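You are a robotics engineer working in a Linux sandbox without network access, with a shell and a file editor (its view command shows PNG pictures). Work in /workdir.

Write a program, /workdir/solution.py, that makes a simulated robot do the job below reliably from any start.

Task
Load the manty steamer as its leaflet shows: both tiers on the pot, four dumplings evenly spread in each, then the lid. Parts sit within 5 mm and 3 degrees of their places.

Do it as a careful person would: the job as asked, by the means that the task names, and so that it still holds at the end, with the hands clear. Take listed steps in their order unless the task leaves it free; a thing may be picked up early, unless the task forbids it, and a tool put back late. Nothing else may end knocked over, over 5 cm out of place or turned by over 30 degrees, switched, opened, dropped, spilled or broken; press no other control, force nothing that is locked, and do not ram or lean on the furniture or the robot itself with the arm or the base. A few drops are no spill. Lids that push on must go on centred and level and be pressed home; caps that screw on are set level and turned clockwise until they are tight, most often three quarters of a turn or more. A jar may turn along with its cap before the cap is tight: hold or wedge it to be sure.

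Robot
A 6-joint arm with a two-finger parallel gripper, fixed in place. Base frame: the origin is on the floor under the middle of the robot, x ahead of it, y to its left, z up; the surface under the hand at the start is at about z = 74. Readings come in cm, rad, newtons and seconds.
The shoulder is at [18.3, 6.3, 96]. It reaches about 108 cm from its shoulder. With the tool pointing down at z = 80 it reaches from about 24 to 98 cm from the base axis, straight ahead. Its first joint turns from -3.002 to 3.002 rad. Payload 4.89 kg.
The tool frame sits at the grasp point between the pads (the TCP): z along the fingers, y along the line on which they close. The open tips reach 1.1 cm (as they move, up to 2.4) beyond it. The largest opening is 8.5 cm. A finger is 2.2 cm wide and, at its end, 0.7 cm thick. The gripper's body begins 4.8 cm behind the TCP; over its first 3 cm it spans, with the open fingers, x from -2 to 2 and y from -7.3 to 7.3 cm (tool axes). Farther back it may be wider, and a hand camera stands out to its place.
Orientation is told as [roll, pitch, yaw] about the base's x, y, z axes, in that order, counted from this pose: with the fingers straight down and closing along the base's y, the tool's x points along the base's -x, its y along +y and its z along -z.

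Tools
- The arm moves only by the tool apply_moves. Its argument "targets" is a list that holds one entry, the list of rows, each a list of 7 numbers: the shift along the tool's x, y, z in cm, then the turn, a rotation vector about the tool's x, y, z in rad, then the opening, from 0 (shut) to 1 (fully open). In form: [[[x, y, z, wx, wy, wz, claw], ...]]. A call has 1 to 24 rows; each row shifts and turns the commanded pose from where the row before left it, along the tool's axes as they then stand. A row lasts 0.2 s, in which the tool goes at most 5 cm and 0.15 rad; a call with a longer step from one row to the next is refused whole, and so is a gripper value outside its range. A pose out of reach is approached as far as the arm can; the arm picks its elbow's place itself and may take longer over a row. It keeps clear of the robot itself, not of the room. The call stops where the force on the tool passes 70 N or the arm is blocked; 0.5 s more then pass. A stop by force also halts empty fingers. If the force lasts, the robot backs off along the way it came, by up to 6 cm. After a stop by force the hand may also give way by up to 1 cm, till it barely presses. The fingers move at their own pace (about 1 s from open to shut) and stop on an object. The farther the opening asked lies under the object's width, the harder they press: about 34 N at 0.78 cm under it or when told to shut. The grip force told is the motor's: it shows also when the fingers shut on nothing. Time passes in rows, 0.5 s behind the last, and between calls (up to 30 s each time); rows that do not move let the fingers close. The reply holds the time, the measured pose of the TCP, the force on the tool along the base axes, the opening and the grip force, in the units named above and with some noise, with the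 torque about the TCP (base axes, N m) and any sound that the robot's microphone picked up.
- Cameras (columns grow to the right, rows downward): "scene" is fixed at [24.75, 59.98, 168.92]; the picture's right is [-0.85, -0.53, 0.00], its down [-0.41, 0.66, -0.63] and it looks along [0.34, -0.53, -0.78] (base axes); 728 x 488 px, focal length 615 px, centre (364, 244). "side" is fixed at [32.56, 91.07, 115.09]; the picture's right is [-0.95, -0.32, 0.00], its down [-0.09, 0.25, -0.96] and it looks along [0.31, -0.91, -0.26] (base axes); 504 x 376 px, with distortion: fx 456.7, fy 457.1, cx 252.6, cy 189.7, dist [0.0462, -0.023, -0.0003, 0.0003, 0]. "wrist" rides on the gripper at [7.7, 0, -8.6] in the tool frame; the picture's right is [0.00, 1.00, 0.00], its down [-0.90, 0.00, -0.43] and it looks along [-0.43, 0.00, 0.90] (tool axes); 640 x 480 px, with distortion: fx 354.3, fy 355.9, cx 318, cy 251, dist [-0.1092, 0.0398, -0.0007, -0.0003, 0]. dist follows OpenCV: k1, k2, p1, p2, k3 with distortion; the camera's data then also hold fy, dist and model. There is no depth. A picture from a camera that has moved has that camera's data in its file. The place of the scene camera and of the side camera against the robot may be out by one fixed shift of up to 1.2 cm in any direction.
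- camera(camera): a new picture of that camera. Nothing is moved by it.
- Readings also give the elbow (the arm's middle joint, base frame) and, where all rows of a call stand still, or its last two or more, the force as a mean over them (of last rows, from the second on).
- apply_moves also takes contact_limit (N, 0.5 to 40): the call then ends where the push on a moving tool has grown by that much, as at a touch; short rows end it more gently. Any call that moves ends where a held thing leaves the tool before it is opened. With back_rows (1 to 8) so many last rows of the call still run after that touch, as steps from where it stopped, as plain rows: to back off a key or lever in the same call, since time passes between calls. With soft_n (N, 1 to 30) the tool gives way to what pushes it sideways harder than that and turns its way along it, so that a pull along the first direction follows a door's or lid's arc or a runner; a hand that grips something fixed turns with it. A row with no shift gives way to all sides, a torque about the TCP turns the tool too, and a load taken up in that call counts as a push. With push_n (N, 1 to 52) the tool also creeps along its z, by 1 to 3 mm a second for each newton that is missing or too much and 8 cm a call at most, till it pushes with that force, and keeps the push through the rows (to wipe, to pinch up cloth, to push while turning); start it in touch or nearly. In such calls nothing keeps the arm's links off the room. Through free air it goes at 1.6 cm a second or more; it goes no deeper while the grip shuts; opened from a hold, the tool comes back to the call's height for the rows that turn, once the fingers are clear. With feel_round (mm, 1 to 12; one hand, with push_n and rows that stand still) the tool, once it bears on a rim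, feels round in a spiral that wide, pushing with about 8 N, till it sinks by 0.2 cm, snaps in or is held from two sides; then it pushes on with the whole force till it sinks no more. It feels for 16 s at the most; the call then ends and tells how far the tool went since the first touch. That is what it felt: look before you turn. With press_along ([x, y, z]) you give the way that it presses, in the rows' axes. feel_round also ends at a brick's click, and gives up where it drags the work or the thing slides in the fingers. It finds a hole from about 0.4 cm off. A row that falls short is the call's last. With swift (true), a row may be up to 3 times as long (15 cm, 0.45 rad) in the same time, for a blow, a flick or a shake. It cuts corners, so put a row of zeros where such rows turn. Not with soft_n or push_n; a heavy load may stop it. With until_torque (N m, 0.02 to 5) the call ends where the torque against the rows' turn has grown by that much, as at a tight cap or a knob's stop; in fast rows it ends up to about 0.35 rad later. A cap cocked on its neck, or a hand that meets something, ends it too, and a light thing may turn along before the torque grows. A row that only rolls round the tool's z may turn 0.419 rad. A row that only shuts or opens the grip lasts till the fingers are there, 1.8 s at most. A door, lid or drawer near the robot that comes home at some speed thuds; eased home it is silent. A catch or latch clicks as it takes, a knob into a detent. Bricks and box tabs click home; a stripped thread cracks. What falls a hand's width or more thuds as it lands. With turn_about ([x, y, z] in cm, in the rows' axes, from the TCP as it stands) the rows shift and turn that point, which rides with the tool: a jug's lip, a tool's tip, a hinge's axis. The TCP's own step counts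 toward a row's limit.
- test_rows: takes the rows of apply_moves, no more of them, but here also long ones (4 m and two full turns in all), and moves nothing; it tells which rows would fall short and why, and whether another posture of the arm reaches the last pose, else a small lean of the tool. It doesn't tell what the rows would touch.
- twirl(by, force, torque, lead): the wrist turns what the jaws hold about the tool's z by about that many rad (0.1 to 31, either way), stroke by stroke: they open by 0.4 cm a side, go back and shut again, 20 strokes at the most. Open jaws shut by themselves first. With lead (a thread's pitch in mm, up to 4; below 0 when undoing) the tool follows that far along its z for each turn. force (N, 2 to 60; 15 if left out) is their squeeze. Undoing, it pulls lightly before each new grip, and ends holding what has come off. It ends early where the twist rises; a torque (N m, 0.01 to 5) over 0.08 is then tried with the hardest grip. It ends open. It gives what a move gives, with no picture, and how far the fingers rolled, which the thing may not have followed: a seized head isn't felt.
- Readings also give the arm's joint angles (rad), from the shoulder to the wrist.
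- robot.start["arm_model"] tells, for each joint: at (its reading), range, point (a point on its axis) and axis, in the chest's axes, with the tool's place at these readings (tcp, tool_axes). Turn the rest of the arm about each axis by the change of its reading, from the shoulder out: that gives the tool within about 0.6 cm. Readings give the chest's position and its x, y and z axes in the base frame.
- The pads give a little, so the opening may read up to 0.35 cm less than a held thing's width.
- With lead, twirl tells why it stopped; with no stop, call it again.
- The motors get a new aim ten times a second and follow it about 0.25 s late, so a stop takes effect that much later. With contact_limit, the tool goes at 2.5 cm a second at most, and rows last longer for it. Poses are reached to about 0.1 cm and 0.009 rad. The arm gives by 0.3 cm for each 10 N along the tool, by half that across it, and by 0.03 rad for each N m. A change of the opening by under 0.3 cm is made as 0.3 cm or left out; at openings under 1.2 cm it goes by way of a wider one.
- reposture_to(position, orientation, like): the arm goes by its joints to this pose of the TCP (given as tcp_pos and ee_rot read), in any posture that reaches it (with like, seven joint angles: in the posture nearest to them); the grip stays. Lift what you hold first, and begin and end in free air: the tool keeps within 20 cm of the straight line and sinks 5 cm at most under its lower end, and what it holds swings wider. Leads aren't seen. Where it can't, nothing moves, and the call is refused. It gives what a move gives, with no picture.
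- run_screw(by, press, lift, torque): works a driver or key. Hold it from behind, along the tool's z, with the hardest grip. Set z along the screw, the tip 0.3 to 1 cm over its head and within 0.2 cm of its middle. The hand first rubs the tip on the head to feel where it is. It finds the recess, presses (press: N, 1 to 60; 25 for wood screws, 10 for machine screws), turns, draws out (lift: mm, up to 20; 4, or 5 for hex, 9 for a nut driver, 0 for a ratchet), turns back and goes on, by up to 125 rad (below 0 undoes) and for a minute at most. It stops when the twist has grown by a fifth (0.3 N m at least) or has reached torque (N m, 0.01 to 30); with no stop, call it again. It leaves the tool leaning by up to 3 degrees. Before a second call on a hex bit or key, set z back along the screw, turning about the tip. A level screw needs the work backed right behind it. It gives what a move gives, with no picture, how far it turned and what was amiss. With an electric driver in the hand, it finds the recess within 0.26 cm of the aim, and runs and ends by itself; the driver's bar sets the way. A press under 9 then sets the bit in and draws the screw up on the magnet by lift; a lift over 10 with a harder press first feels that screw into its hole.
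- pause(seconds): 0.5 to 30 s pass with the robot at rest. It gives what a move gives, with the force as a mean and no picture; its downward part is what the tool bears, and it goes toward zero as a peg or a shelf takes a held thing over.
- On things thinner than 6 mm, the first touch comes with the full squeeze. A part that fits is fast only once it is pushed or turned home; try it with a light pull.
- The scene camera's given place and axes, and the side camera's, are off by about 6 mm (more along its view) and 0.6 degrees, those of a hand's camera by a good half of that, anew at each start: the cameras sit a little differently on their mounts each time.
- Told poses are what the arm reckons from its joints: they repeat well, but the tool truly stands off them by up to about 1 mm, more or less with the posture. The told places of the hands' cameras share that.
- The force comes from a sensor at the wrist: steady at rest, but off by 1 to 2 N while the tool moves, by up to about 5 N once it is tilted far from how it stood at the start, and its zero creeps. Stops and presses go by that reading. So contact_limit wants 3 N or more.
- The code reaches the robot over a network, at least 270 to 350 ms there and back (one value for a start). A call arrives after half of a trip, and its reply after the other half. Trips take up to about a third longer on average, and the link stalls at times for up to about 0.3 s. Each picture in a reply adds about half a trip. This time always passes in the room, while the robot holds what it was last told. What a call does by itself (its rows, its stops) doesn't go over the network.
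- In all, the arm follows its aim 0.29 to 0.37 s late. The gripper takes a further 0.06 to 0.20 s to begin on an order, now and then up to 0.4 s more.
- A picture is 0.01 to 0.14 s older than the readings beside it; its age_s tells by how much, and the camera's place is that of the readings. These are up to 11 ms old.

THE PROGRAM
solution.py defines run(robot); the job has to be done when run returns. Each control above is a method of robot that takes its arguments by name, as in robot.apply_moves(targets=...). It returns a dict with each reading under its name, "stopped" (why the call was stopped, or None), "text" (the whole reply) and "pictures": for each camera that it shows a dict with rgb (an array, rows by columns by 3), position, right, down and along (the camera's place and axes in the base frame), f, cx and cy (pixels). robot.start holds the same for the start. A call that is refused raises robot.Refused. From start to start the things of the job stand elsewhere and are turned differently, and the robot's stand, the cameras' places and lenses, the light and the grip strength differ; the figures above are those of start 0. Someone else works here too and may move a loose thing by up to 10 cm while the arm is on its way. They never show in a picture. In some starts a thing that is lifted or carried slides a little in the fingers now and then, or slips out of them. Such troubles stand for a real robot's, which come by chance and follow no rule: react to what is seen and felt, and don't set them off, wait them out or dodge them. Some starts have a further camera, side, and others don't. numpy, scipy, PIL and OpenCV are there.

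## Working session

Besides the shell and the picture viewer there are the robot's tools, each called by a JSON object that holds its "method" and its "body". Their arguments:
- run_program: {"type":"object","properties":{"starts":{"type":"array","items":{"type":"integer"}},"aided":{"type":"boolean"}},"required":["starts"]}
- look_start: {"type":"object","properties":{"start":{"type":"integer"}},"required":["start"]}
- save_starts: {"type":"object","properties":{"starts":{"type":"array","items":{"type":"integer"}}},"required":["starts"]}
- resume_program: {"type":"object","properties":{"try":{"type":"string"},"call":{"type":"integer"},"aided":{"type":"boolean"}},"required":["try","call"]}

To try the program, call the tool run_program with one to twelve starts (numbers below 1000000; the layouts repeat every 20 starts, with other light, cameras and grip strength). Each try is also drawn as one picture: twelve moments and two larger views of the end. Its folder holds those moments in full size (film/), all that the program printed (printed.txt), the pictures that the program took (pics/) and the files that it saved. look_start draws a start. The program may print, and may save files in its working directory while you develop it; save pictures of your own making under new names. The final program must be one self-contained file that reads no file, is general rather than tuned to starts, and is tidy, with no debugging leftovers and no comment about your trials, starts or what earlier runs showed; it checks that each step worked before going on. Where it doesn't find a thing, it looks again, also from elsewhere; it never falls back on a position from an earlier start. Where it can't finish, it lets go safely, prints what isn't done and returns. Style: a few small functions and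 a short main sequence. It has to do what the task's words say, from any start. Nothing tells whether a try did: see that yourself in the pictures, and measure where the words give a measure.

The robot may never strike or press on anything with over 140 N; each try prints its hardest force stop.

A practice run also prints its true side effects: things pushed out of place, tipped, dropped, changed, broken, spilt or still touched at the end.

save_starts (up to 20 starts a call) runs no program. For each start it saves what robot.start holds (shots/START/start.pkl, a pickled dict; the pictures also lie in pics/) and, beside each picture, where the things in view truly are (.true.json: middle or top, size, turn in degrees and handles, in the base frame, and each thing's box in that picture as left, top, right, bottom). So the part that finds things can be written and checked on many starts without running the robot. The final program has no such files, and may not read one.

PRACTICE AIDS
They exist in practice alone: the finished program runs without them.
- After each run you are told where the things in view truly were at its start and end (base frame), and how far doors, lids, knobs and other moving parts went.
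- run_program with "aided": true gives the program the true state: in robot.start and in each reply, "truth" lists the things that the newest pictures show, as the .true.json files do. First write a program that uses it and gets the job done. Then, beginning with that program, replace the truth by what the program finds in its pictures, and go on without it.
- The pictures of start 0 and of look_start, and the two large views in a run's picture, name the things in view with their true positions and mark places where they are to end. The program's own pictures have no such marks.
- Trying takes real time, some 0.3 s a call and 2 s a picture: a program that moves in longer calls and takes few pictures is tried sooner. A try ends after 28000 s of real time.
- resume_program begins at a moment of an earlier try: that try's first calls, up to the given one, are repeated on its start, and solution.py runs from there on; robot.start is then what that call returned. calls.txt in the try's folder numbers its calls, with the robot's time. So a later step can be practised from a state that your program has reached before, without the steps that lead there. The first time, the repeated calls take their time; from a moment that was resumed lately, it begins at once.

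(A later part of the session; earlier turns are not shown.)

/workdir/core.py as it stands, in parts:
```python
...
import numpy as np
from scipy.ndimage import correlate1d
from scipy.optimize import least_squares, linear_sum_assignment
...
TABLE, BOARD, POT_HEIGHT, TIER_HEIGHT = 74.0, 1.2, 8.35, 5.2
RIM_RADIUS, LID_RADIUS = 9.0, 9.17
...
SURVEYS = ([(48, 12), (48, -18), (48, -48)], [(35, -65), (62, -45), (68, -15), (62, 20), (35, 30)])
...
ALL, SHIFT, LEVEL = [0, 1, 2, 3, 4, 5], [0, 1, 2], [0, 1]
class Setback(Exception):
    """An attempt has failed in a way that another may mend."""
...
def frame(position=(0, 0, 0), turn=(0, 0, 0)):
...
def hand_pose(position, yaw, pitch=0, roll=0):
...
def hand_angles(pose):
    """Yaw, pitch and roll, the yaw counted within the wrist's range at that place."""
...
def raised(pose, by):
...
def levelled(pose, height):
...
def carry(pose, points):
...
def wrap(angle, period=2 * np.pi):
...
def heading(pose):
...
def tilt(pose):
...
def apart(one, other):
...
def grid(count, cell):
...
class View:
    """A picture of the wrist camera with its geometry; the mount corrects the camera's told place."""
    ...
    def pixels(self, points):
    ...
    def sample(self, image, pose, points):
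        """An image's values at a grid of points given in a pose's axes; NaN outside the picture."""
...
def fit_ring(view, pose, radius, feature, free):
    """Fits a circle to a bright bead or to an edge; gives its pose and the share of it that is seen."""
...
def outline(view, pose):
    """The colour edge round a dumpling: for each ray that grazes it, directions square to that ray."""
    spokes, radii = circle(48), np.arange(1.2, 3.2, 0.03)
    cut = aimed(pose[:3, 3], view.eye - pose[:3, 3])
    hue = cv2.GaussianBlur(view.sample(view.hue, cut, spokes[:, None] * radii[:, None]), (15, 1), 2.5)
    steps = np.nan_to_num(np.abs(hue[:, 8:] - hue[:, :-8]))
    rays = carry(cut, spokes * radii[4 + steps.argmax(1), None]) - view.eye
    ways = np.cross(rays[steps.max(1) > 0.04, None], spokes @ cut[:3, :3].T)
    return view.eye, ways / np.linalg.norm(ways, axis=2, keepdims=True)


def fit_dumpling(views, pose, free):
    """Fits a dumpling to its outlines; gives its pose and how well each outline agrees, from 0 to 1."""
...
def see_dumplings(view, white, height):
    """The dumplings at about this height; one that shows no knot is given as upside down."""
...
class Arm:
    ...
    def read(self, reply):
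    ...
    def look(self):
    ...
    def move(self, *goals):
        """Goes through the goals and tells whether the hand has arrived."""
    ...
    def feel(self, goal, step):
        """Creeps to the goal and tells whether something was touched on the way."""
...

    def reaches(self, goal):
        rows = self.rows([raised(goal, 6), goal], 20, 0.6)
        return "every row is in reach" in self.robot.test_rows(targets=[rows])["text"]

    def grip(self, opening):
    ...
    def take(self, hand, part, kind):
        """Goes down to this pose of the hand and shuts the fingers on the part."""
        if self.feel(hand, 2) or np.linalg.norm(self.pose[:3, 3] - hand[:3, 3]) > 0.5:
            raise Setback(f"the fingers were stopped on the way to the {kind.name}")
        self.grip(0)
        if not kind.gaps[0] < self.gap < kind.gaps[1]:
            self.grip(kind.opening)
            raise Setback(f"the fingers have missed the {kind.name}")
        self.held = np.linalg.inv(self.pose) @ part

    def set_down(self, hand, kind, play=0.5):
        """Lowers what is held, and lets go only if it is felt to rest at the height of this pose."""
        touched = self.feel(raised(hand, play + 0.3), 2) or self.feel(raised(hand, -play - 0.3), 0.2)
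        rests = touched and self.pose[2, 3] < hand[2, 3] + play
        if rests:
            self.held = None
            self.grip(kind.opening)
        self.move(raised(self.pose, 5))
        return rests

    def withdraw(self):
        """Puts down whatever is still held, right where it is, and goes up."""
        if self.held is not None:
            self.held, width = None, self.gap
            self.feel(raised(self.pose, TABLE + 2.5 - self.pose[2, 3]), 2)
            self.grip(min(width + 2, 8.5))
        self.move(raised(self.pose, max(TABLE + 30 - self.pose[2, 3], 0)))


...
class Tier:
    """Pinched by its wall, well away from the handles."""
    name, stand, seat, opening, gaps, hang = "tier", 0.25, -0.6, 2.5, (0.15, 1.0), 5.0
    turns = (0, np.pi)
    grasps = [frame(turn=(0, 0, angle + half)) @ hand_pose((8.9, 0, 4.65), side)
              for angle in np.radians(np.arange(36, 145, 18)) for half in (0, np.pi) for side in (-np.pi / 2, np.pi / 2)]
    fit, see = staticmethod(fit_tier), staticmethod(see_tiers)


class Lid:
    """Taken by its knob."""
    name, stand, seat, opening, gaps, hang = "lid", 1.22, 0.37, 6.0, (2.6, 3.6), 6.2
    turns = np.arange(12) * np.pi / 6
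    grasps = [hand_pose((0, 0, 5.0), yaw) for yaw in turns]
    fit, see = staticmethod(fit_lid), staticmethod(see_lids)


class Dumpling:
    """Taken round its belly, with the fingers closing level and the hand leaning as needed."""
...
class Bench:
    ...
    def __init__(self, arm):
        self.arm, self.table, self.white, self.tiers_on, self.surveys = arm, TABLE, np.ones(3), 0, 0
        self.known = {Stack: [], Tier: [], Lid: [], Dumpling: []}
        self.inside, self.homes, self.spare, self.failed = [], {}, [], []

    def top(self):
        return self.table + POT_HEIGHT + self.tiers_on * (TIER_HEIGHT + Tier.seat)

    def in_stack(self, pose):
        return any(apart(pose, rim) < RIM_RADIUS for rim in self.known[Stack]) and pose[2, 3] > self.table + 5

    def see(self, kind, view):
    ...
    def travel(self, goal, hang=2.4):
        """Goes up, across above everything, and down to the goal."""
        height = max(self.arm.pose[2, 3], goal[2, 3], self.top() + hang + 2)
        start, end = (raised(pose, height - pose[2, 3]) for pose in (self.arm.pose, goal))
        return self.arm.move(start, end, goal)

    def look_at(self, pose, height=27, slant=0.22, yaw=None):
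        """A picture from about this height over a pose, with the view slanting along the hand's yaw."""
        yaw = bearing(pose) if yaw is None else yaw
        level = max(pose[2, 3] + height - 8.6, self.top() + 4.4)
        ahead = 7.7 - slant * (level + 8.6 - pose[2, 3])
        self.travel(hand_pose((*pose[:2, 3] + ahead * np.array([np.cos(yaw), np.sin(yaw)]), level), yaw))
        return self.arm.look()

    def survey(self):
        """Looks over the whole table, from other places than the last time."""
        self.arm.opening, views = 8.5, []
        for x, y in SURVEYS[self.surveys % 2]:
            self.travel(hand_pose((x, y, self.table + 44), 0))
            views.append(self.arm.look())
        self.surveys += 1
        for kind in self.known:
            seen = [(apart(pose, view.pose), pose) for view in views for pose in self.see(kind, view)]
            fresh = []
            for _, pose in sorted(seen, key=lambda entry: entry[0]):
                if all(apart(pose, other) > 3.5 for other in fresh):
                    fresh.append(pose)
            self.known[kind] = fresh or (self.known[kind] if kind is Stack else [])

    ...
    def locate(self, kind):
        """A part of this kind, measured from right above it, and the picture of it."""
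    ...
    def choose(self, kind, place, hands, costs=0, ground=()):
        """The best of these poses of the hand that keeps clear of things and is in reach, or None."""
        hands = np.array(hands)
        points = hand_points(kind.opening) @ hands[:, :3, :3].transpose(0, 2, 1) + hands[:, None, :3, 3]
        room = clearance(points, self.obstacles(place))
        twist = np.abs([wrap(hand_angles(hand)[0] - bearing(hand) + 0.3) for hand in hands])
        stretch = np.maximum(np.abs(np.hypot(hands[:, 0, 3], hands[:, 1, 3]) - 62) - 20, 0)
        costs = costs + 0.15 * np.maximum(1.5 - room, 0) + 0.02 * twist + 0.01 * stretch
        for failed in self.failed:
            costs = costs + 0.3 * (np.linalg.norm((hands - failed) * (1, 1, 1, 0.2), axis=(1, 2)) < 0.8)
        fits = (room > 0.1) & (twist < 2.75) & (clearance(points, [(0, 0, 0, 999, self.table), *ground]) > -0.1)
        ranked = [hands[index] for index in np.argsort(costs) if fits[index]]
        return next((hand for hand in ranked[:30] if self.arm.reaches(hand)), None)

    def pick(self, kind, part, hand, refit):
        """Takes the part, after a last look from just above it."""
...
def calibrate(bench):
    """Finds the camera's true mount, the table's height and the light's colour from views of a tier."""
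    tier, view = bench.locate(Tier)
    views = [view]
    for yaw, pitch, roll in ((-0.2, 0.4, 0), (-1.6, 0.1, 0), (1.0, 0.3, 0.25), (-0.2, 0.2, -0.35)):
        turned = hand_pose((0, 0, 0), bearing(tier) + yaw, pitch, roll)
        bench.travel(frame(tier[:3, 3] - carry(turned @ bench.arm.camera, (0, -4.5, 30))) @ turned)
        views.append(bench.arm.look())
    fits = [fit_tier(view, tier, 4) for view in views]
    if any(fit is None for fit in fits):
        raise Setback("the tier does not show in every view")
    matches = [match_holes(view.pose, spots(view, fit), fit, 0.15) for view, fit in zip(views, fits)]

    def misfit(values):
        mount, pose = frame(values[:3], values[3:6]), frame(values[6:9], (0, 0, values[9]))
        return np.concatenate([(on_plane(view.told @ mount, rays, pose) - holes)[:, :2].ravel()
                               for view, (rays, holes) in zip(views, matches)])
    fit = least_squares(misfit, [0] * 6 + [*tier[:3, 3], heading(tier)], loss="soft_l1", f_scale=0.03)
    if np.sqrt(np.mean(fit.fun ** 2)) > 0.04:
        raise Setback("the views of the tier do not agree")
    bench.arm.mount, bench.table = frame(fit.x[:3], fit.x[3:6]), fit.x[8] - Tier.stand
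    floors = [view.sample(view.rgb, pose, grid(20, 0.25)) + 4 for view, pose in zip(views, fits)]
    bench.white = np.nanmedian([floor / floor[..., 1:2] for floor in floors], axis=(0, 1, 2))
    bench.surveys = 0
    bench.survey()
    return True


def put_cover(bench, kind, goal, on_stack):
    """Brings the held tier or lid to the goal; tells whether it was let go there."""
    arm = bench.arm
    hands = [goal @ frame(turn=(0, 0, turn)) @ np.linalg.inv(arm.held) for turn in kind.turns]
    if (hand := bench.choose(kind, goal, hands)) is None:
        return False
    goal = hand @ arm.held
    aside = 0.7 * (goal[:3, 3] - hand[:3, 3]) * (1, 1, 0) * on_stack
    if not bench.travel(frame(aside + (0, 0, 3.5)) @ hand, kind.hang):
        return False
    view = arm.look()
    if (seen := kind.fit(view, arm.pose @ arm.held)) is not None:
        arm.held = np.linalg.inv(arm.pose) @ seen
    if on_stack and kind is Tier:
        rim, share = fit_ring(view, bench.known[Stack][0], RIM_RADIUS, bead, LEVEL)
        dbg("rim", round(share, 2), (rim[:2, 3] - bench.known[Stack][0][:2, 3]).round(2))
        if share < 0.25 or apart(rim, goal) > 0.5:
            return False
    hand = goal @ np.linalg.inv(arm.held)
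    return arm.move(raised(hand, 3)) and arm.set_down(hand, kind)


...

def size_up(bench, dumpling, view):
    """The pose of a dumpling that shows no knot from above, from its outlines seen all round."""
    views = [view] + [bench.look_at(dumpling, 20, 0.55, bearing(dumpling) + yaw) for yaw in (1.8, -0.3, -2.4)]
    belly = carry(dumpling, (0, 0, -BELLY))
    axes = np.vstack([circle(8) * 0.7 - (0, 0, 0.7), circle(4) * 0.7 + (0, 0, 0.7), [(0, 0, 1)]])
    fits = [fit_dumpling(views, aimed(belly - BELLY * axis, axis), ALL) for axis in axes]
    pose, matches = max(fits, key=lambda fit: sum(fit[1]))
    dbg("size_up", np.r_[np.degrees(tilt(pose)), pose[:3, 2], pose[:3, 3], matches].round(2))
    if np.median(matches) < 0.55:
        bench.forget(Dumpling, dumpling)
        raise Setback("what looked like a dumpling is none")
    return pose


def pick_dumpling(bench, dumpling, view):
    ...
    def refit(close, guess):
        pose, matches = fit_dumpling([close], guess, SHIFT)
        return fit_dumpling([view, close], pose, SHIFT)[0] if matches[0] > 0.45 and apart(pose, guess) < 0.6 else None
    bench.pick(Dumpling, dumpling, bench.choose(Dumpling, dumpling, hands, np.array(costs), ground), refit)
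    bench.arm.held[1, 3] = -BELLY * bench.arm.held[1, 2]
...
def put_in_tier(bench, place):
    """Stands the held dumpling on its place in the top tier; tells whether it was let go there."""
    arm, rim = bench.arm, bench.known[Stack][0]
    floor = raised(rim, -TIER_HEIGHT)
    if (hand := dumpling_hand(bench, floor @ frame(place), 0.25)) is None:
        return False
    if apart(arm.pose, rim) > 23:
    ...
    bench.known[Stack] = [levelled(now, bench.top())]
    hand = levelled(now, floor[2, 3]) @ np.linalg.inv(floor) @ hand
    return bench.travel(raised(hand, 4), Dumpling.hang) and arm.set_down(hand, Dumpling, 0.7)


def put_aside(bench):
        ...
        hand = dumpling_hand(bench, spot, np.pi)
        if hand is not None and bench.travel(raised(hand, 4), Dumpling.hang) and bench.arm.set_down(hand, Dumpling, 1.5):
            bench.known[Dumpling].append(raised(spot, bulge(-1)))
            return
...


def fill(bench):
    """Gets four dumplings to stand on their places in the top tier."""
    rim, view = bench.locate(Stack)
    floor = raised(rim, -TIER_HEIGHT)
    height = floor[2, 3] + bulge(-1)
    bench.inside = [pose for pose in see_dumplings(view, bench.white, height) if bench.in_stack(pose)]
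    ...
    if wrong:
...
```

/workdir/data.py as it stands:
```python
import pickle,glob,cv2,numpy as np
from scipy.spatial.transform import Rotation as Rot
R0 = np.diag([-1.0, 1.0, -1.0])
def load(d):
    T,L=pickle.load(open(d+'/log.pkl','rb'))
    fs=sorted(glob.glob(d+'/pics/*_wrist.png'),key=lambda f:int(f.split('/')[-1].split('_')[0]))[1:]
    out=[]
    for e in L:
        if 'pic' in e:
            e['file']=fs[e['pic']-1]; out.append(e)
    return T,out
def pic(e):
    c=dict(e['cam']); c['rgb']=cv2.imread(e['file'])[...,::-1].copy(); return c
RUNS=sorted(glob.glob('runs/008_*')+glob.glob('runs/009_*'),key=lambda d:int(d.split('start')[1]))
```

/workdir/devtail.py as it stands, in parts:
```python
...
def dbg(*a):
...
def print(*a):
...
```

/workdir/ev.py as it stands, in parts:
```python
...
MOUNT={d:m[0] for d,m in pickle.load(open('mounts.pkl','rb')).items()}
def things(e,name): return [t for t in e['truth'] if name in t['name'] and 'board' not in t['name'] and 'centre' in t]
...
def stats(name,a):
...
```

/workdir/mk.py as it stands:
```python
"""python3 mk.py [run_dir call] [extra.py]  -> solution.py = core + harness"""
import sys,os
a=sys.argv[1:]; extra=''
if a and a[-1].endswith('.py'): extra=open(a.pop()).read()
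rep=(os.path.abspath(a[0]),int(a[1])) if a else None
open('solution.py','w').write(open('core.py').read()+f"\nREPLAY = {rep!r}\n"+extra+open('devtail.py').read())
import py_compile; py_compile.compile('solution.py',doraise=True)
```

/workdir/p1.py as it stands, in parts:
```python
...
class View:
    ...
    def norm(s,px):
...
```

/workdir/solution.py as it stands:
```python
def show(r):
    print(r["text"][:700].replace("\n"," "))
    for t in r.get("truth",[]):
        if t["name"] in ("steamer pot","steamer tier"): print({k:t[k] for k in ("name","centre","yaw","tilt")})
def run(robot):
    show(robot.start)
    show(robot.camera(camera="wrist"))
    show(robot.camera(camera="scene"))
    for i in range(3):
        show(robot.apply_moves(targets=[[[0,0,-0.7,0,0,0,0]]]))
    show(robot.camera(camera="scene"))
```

View /workdir/v/m.png

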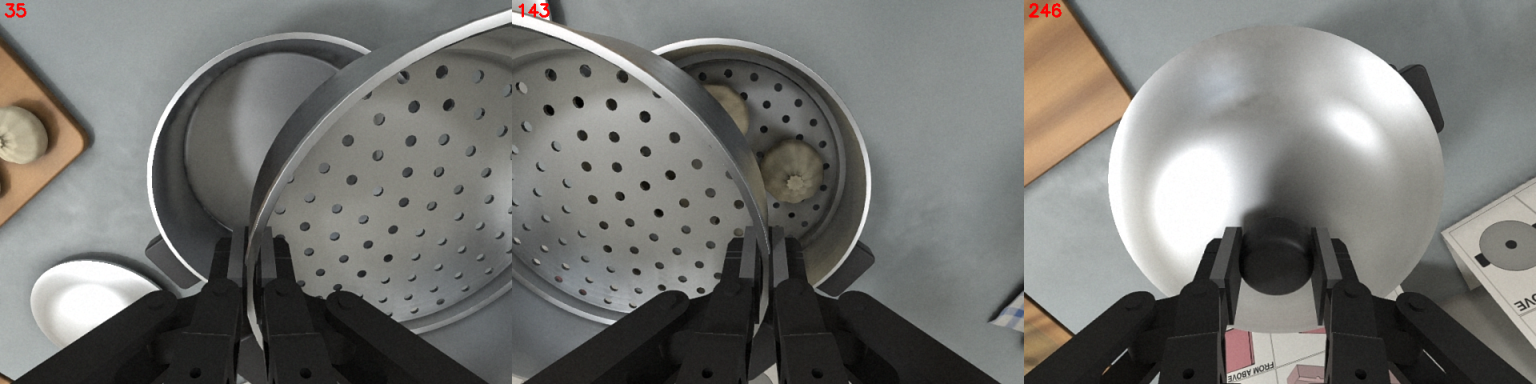

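```bash
cd /workdir && python3 - <<'EOF'
s=open('core.py').read()
def rep(a,b):
    global s
    assert s.count(a)==1,(s.count(a),a)
    s=s.replace(a,b)
# outline: innermost clear step
rep('''    rays = carry(cut, spokes * radii[4 + steps.argmax(1), None]) - view.eye
    ways = np.cross(rays[steps.max(1) > 0.04, None], spokes @ cut[:3, :3].T)
''','''    clear = (steps == maximum_filter1d(steps, 9)) & (steps > np.maximum(0.35 * steps.max(1, keepdims=True), 0.04))
    rays = carry(cut, spokes * radii[4 + clear.argmax(1), None]) - view.eye
    ways = np.cross(rays[clear.any(1), None], spokes @ cut[:3, :3].T)
''')
rep('"""The colour edge round a dumpling','"""The innermost colour edge round a dumpling')
rep("import correlate1d","import correlate1d, maximum_filter1d")
rep('''        pose, matches = fit_dumpling([close], guess, SHIFT)
        return fit_dumpling([view, close], pose, SHIFT)[0] if matches[0] > 0.45 and apart(pose, guess) < 0.6 else None
''','''        pose, matches = fit_dumpling([view, close], guess, SHIFT)
        dbg("refit", pose[:3, 3] - guess[:3, 3], np.array(matches), np.degrees(tilt(guess)))
        return pose if min(matches) > 0.4 and abs(pose[2, 3] - guess[2, 3]) < 0.8 else None
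''')
# travel
rep('''        """Goes up, across above everything, and down to the goal."""
        height = max(self.arm.pose[2, 3], goal[2, 3], self.top() + hang + 2)
        start, end = (raised(pose, height - pose[2, 3]) for pose in (self.arm.pose, goal))
        return self.arm.move(start, end, goal)
''','''        """Goes up, across above everything, and down to the goal."""
        start, end = (self.arm.drawn_in(raised(pose, max(self.top() + hang + 2 - pose[2, 3], 0)))
                      for pose in (self.arm.pose, goal))
        return self.arm.move(start, end, goal)
''')
rep('''        self.travel(hand_pose((*pose[:2, 3] + ahead * np.array([np.cos(yaw), np.sin(yaw)]), level), yaw))
        return self.arm.look()
''','''        return self.look_from(hand_pose((*pose[:2, 3] + ahead * np.array([np.cos(yaw), np.sin(yaw)]), level), yaw))
''')
rep('''    def look_at(self, pose''','''    def look_from(self, hand):
        self.travel(self.arm.drawn_in(hand))
        return self.arm.look()

    def look_at(self, pose''')
rep('''        self.arm.opening, views = 8.5, []
        for x, y in SURVEYS[self.surveys % 2]:
            self.travel(hand_pose((x, y, self.table + 44), 0))
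            views.append(self.arm.look())
''','''        self.arm.opening = 8.5
        views = [self.look_from(hand_pose((x, y, self.table + 44), 0)) for x, y in SURVEYS[self.surveys % 2]]
''')
rep('''        bench.travel(frame(tier[:3, 3] - carry(turned @ bench.arm.camera, (0, -4.5, 30))) @ turned)
        views.append(bench.arm.look())
''','''        views.append(bench.look_from(frame(tier[:3, 3] - carry(turned @ bench.arm.camera, (0, -4.5, 30))) @ turned))
''')
rep('''    def reaches(self, goal):
        rows = self.rows([raised(goal, 6), goal], 20, 0.6)
        return "every row is in reach" in self.robot.test_rows(targets=[rows])["text"]
''','''    def reaches(self, *goals):
        rows = self.rows(goals, 20, 0.6)
        return "every row is in reach" in self.robot.test_rows(targets=[rows])["text"]

    def drawn_in(self, pose):
        """The pose, moved towards the base as far as the arm's reach asks."""
        while np.hypot(*carry(pose, (0, 0, -20))[:2]) > 76 and not self.reaches(pose):
            pose = frame((*-0.035 * pose[:2, 3], 0)) @ pose
        return pose
''')
rep("if self.arm.reaches(hand)), None)","if self.arm.reaches(hand @ frame((0, 0, -7)), hand)), None)")
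# take / set down
rep('''        if self.feel(hand, 2) or np.linalg.norm(self.pose[:3, 3] - hand[:3, 3]) > 0.5:
            raise Setback(f"the fingers were stopped on the way to the {kind.name}")
''','''        touched = self.feel(hand, 2)
        if np.linalg.norm(self.pose[:3, 3] - hand[:3, 3]) > 0.6:
            raise Setback(f"the fingers were stopped on the way to the {kind.name}")
        if touched:
            self.move(self.pose @ frame((0, 0, -0.4)))
''')
a=s.index("    def set_down(self"); b=s.index("    def withdraw(self")
s=s[:a]+'''    def lower(self, hand, play=0.5):
        """Lowers what is held, and tells whether it is felt to rest at the height of this pose."""
        touched = self.feel(raised(hand, play + 0.3), 2) or self.feel(raised(hand, -play - 0.3), 0.2)
        return touched and self.pose[2, 3] < hand[2, 3] + play

    def leave(self, kind, rests):
        """Backs off, letting go if the part rests where it should; tells whether it did."""
        if rests:
            self.held = None
            self.grip(kind.opening)
        self.move(self.pose @ frame((0, 0, -5)))
        return rests

'''+s[b:]
rep('''    return bench.travel(raised(hand, 4), Dumpling.hang) and arm.set_down(hand, Dumpling, 0.7)
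''','''    return bench.travel(raised(hand, 4), Dumpling.hang) and arm.leave(Dumpling, arm.lower(hand, 0.7))
''')
rep('''        if hand is not None and bench.travel(raised(hand, 4), Dumpling.hang) and bench.arm.set_down(hand, Dumpling, 1.5):
            bench.known''','''        if hand is None or not bench.travel(raised(hand, 4), Dumpling.hang):
            continue
        if bench.arm.leave(Dumpling, bench.arm.lower(hand, 1.5)):
            bench.known''')
# covers
rep('''    turns = (0, np.pi)
''','''    turns, slack = (0, np.pi), (0.025, 0.3, 2.0)
''')
rep('''    turns = np.arange(12) * np.pi / 6
''','''    turns, slack = np.arange(12) * np.pi / 6, (0.07, 0.5, 0.4)
''')
a=s.index("def put_cover("); b=s.index("def size_up(")
s=s[:a]+'''def sits(kind, part, seat):
    """Whether a tier or the lid lies in its seat: level, at that height, and centred."""
    return part is not None and all(np.less((tilt(part), abs(part[2, 3] - seat[2, 3]), apart(part, seat)), kind.slack))


def put_cover(bench, kind, goal):
    """Brings the held tier or lid to the goal, unless the stack has moved; tells whether it was let go there."""
    arm, on_stack = bench.arm, bench.in_stack(goal)
    hands = [goal @ frame(turn=(0, 0, turn)) @ np.linalg.inv(arm.held) for turn in kind.turns]
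    if (hand := bench.choose(kind, goal, hands)) is None:
        return False
    goal, aside = hand @ arm.held, np.copysign(6.2, arm.held[1, 3]) * on_stack
    if not bench.travel(raised(hand @ frame((0, aside, 0)), 3.5), kind.hang):
        return False
    view = arm.look()
    if (seen := kind.fit(view, arm.pose @ arm.held)) is not None:
        dbg("in hand", (np.linalg.inv(arm.pose @ arm.held) @ seen)[:3, 3], np.degrees(Rotation.from_matrix((np.linalg.inv(arm.pose @ arm.held) @ seen)[:3, :3]).as_rotvec()))
        arm.held = np.linalg.inv(arm.pose) @ seen
    if on_stack:
        rim, share = fit_ring(view, bench.known[Stack][0], RIM_RADIUS, bead, LEVEL)
        dbg("rim", round(share, 2), (rim[:2, 3] - bench.known[Stack][0][:2, 3]).round(2))
        if seen is None or share < 0.22 or apart(rim, bench.known[Stack][0]) > 0.4:
            return False
    hand = goal @ np.linalg.inv(arm.held)
    dbg("aim", goal[:3, 3], "hand", hand[:3, 3], np.degrees(hand_angles(hand)))
    return arm.move(raised(hand, 3)) and arm.leave(kind, arm.lower(hand) or sits(kind, kind.fit(arm.look(), goal), goal))


def move_cover(bench, kind, part, on_stack):
    """Moves a tier or the lid onto the stack, or else to where it stood on the table."""
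    hand = bench.choose(kind, part, [part @ grasp for grasp in kind.grasps])
    bench.pick(kind, part, hand, kind.fit)
    if on_stack and any(put_cover(bench, kind, raised(bench.axis(), kind.seat)) for _ in range(2)):
        return
    if not any(put_cover(bench, kind, bench.homes[kind]) for _ in range(2)):
        raise Setback(f"the {kind.name} does not come to rest")
    bench.known[kind].append(bench.homes[kind])


def cover(bench, kind):
    """Seats a tier or the lid on the stack."""
    if kind in bench.homes:
        seat = raised(bench.known[Stack][0], kind.seat)
        view = bench.look_at(seat, 31)
        parts = [kind.fit(view, pose) for pose in kind.see(view, seat[2, 3])]
        for part in (pose for pose in parts if pose is not None and pose[2, 3] > seat[2, 3] - 3):
            dbg("cover", np.r_[np.degrees(tilt(part)), part[:3, 3] - seat[:3, 3], np.degrees(wrap(heading(part) - heading(seat), np.pi))].round(2), bench.drift)
            offset = np.r_[(part - seat)[:2, 3], wrap(heading(part) - heading(seat), np.pi)]
            if sits(kind, part, seat) and (kind is Lid or abs(offset[2]) < 0.022):
                del bench.homes[kind]
                bench.tiers_on, bench.inside = bench.tiers_on + 1, []
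                bench.known[Stack], bench.drift = [levelled(part, bench.top())], bench.drift + offset.clip(-0.25, 0.25)
                return True
            move_cover(bench, kind, part, sits(kind, part, seat))
            return False
    if not bench.tiers_on:
        bench.locate(Stack)
    elif not fill(bench):
        return False
    part, _ = bench.locate(kind)
    bench.homes[kind] = levelled(part, bench.table + kind.stand)
    move_cover(bench, kind, part, True)
    return False


'''+s[b:]
rep('''        self.inside, self.homes, self.spare, self.failed = [], {}, [], []
''','''        self.inside, self.homes, self.spare, self.failed = [], {}, [], []
        self.drift = np.zeros(3)  # how far the top tier is shifted and turned against the pot
''')
rep('''    def in_stack(self, pose):''','''    def axis(self):
        """The top rim's pose, put half way back over the pot so that the seats' play does not add up."""
        return frame((*-self.drift[:2] / 2, 0)) @ self.known[Stack][0] @ frame(turn=(0, 0, -self.drift[2] / 2))

    def in_stack(self, pose):''')
rep('''    arm, rim = bench.arm, bench.known[Stack][0]
    floor = raised(rim, -TIER_HEIGHT)
    if (hand :=''','''    arm, rim = bench.arm, bench.axis()
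    floor = raised(rim, -TIER_HEIGHT)
    if (hand :=''')
rep('''    hand = levelled(now, floor[2, 3]) @ np.linalg.inv(floor) @ hand
''','''    hand = bench.axis() @ np.linalg.inv(rim) @ hand
''')
rep('''    rim, view = bench.locate(Stack)
    floor = raised(rim, -TIER_HEIGHT)
''','''    _, view = bench.locate(Stack)
    floor = raised(bench.axis(), -TIER_HEIGHT)
''')
open('core.py','w').write(s)
EOF
python3 mk.py; cat e7.py | head -40; head -30 e8.py
```

```text
from e6 import *
def f2(g,r=0.65,s1=0.8,s2=2.2,lim=1.9,s3=6,cl=0.06):
    g=np.nan_to_num(g,nan=5).astype(np.float32); m=(np.abs(Z)<lim).astype(np.float32)
    b=np.clip(G(g,s2)-G(g,s1),-cl,cl)*m
    z=np.abs(Z[20:-20,20:-20]); k=np.exp(-0.5*((z-r)/0.1)**2); k/=k.sum(); k2=(z<r-0.17)*1.; k2/=k2.sum()
    return cv2.filter2D(b,-1,k-k2)
def f3(g,lim=1.9,**kw):
    a=f2(g,lim=lim,**kw); return np.sqrt(np.clip(a,0,None)*energy(g,s3=6,lim=lim))
def f4(g,r=0.65,s1=0.8,s2=2.2,lim=1.9):
    g=np.nan_to_num(g,nan=5).astype(np.float32); m=(np.abs(Z)<lim).astype(np.float32)
    b=np.clip(G(g,s2)-G(g,s1),0,0.1)*m
    z=np.abs(Z[20:-20,20:-20]); k=np.exp(-0.5*((z-r)/0.1)**2); k/=k.sum(); k2=(z<r-0.17)*1.; k2/=k2.sum()
    return cv2.filter2D(b,-1,k-k2)
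for lim in(1.8,1.95):
  for r in(0.62,0.66):
    test(f'f2 {lim} {r}',lambda g:f2(g,r=r,lim=lim)); test(f'f3 {lim} {r}',lambda g:f3(g,r=r,lim=lim));test(f'f4 {lim} {r}',lambda g:f4(g,r=r,lim=lim))
L=sorted([(f4(g,0.66,lim=1.8).max(),i) for i,(g,k,t,dist,d) in enumerate(C)]); ims=[]
for m,i in L[:20]:
    g=np.nan_to_num(C[i][0],nan=5); im=cv2.resize(np.clip(np.exp(g)-10,0,255).astype(np.uint8),None,fx=2,fy=2); im=np.dstack([im]*3); p=cv2.minMaxLoc(f4(g,0.66,lim=1.8))[3]
    cv2.circle(im,(p[0]*2,p[1]*2),2,(255,0,0),-1); cv2.putText(im,'%.2f %d %d'%(m*100,C[i][2],C[i][3]),(3,12),0,0.45,(255,0,0)); ims.append(im)
mont(ims,10,'m')
from ev import *
res={}; rng=np.random.default_rng(1)
for d in RUNS:
    T,E=load(d); lev=0; pot=things(E[7],'pot')[0]['centre']
    for i,e in enumerate(E):
        if e['tag'] in('lgrip','lover','end','lpre'):
            v=View(pic(e),MOUNT[d]); t=things(e,'steamer lid')
            if not t: continue
            t=t[0]; c=np.array(t['centre'])-[0,0,1.68]
            if t['tilt']>2: print('lid tilt',d,e['tag'],t)
            for k in range(3):
                p,s=fit_ring(v,frame(c+rng.uniform(-.35,.35,3),[*rng.uniform(-.04,.04,2),0]),9.17,False,False)
                res.setdefault(e['tag'],[]).append([*(p[:3,3]-c),np.degrees(tilt(p)),s,knob_darkness(v,p)])
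        if e['tag']=='tover':
            v=View(pic(e),MOUNT[d]); c=np.array([*pot[:2],82.35+4.6*lev]); lev+=1
            p,s=fit_ring(v,frame(c),9.0,True,True); res.setdefault('arc',[]).append([*(p[:2,3]-c[:2]),s])
            for k in range(4):
                a=rng.uniform(0,7); p,s=fit_ring(v,frame(c+[7*np.cos(a),7*np.sin(a),0]),9.0,True,True); res.setdefault('noarc',[]).append([s])
for k in res: stats(k,res[k])
for d in RUNS:
    print(d,open(d+'/printed.txt').read()[:330].replace('\n',' | '))
```

```bash
cd /workdir && cat > e10.py <<'EOF'
from ev import *
import core
res={}; miss={}
for d in RUNS:
    T,E=load(d); x=pickle.load(open('mounts.pkl','rb'))[d][1]
    v=View(pic(E[8]),MOUNT[d]); fl=v.sample(v.rgb,frame(x[:3]),grid(20,0.25))+4; white=np.nanmedian(fl/fl[...,1:2],(0,1))
    for i,e in enumerate(E):
        if e['tag'] not in('dtop','dpre','stack'): continue
        v=View(pic(e),MOUNT[d]); tr=things(e,'dumpling')
        if not tr: continue
        if e['tag']=='stack':
            top=max(t['centre'][2] for t in things(e,'tier')+things(e,'pot')); tr=[t for t in tr if t['centre'][2]>max(top-2,80)]
            if not tr: continue
            h=tr[0]['centre'][2]
        else:
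            tr=[min(tr,key=lambda t:np.linalg.norm(v.pixels(np.array(t['centre']))-(320,200)))]; h=76.5
        S=see_dumplings(v,white,h)
        for t in tr:
            c=np.array(t['centre']); p=min(S,key=lambda p:np.linalg.norm(p[:2,3]-c[:2]),default=None)
            if p is None or np.linalg.norm(p[:2,3]-c[:2])>1.5: miss.setdefault(e['tag'],[]).append((d[-7:],i)); continue
            if tilt(p)>2 and t['tilt']<90: miss.setdefault(e['tag']+' noknot',[]).append((d[-7:],i,t['tilt'])); continue
            res.setdefault(e['tag']+(' tilted' if t['tilt']>5 else ''),[]).append([*(p[:3,3]-c),np.degrees(tilt(p))-t['tilt'],fit_dumpling([v],p,SHIFT)[1][0]])
for k in res: stats(k,res[k])
print(miss)
EOF
time python3 e10.py
```

```text
dtop     n=86 mean [-0.02  0.05  0.07  0.76  0.96] sd [0.06 0.08 0.17 0.37 0.01] min [-0.17 -0.13 -0.16  0.02  0.93] max [0.09 0.25 0.68 1.88 0.98]
dpre     n=85 mean [-0.06  0.    0.    0.7   0.95] sd [0.07 0.07 0.05 0.4  0.02] min [-0.21 -0.12 -0.21  0.06  0.86] max [0.08 0.17 0.13 3.2  0.97]
stack    n=197 mean [-0.01  0.05 -0.04  1.17  0.93] sd [0.07 0.06 0.12 0.57 0.03] min [-0.18 -0.09 -0.43  0.19  0.83] max [0.12 0.25 0.28 2.88 0.98]
dtop tilted n=16 mean [-0.06  0.05  0.26  2.49  0.93] sd [0.06 0.08 0.13 1.95 0.02] min [-0.17 -0.08 -0.05  0.26  0.9 ] max [0.03 0.21 0.43 8.27 0.96]
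dpre tilted n=15 mean [-0.1  -0.01 -0.07 -1.03  0.91] sd [0.09 0.06 0.25 6.63 0.09] min [ -0.32  -0.12  -0.87 -18.98   0.67] max [0.12 0.12 0.09 2.75 0.97]
{'dpre noknot': [('_start2', 45, 0), ('start12', 26, 28), ('start12', 38, 33), ('start14', 38, 27)], 'dtop noknot': [('start10', 37, 31), ('start12', 37, 33)]}
real	0m50.541s
user	0m49.316s
sys	0m1.139s
```

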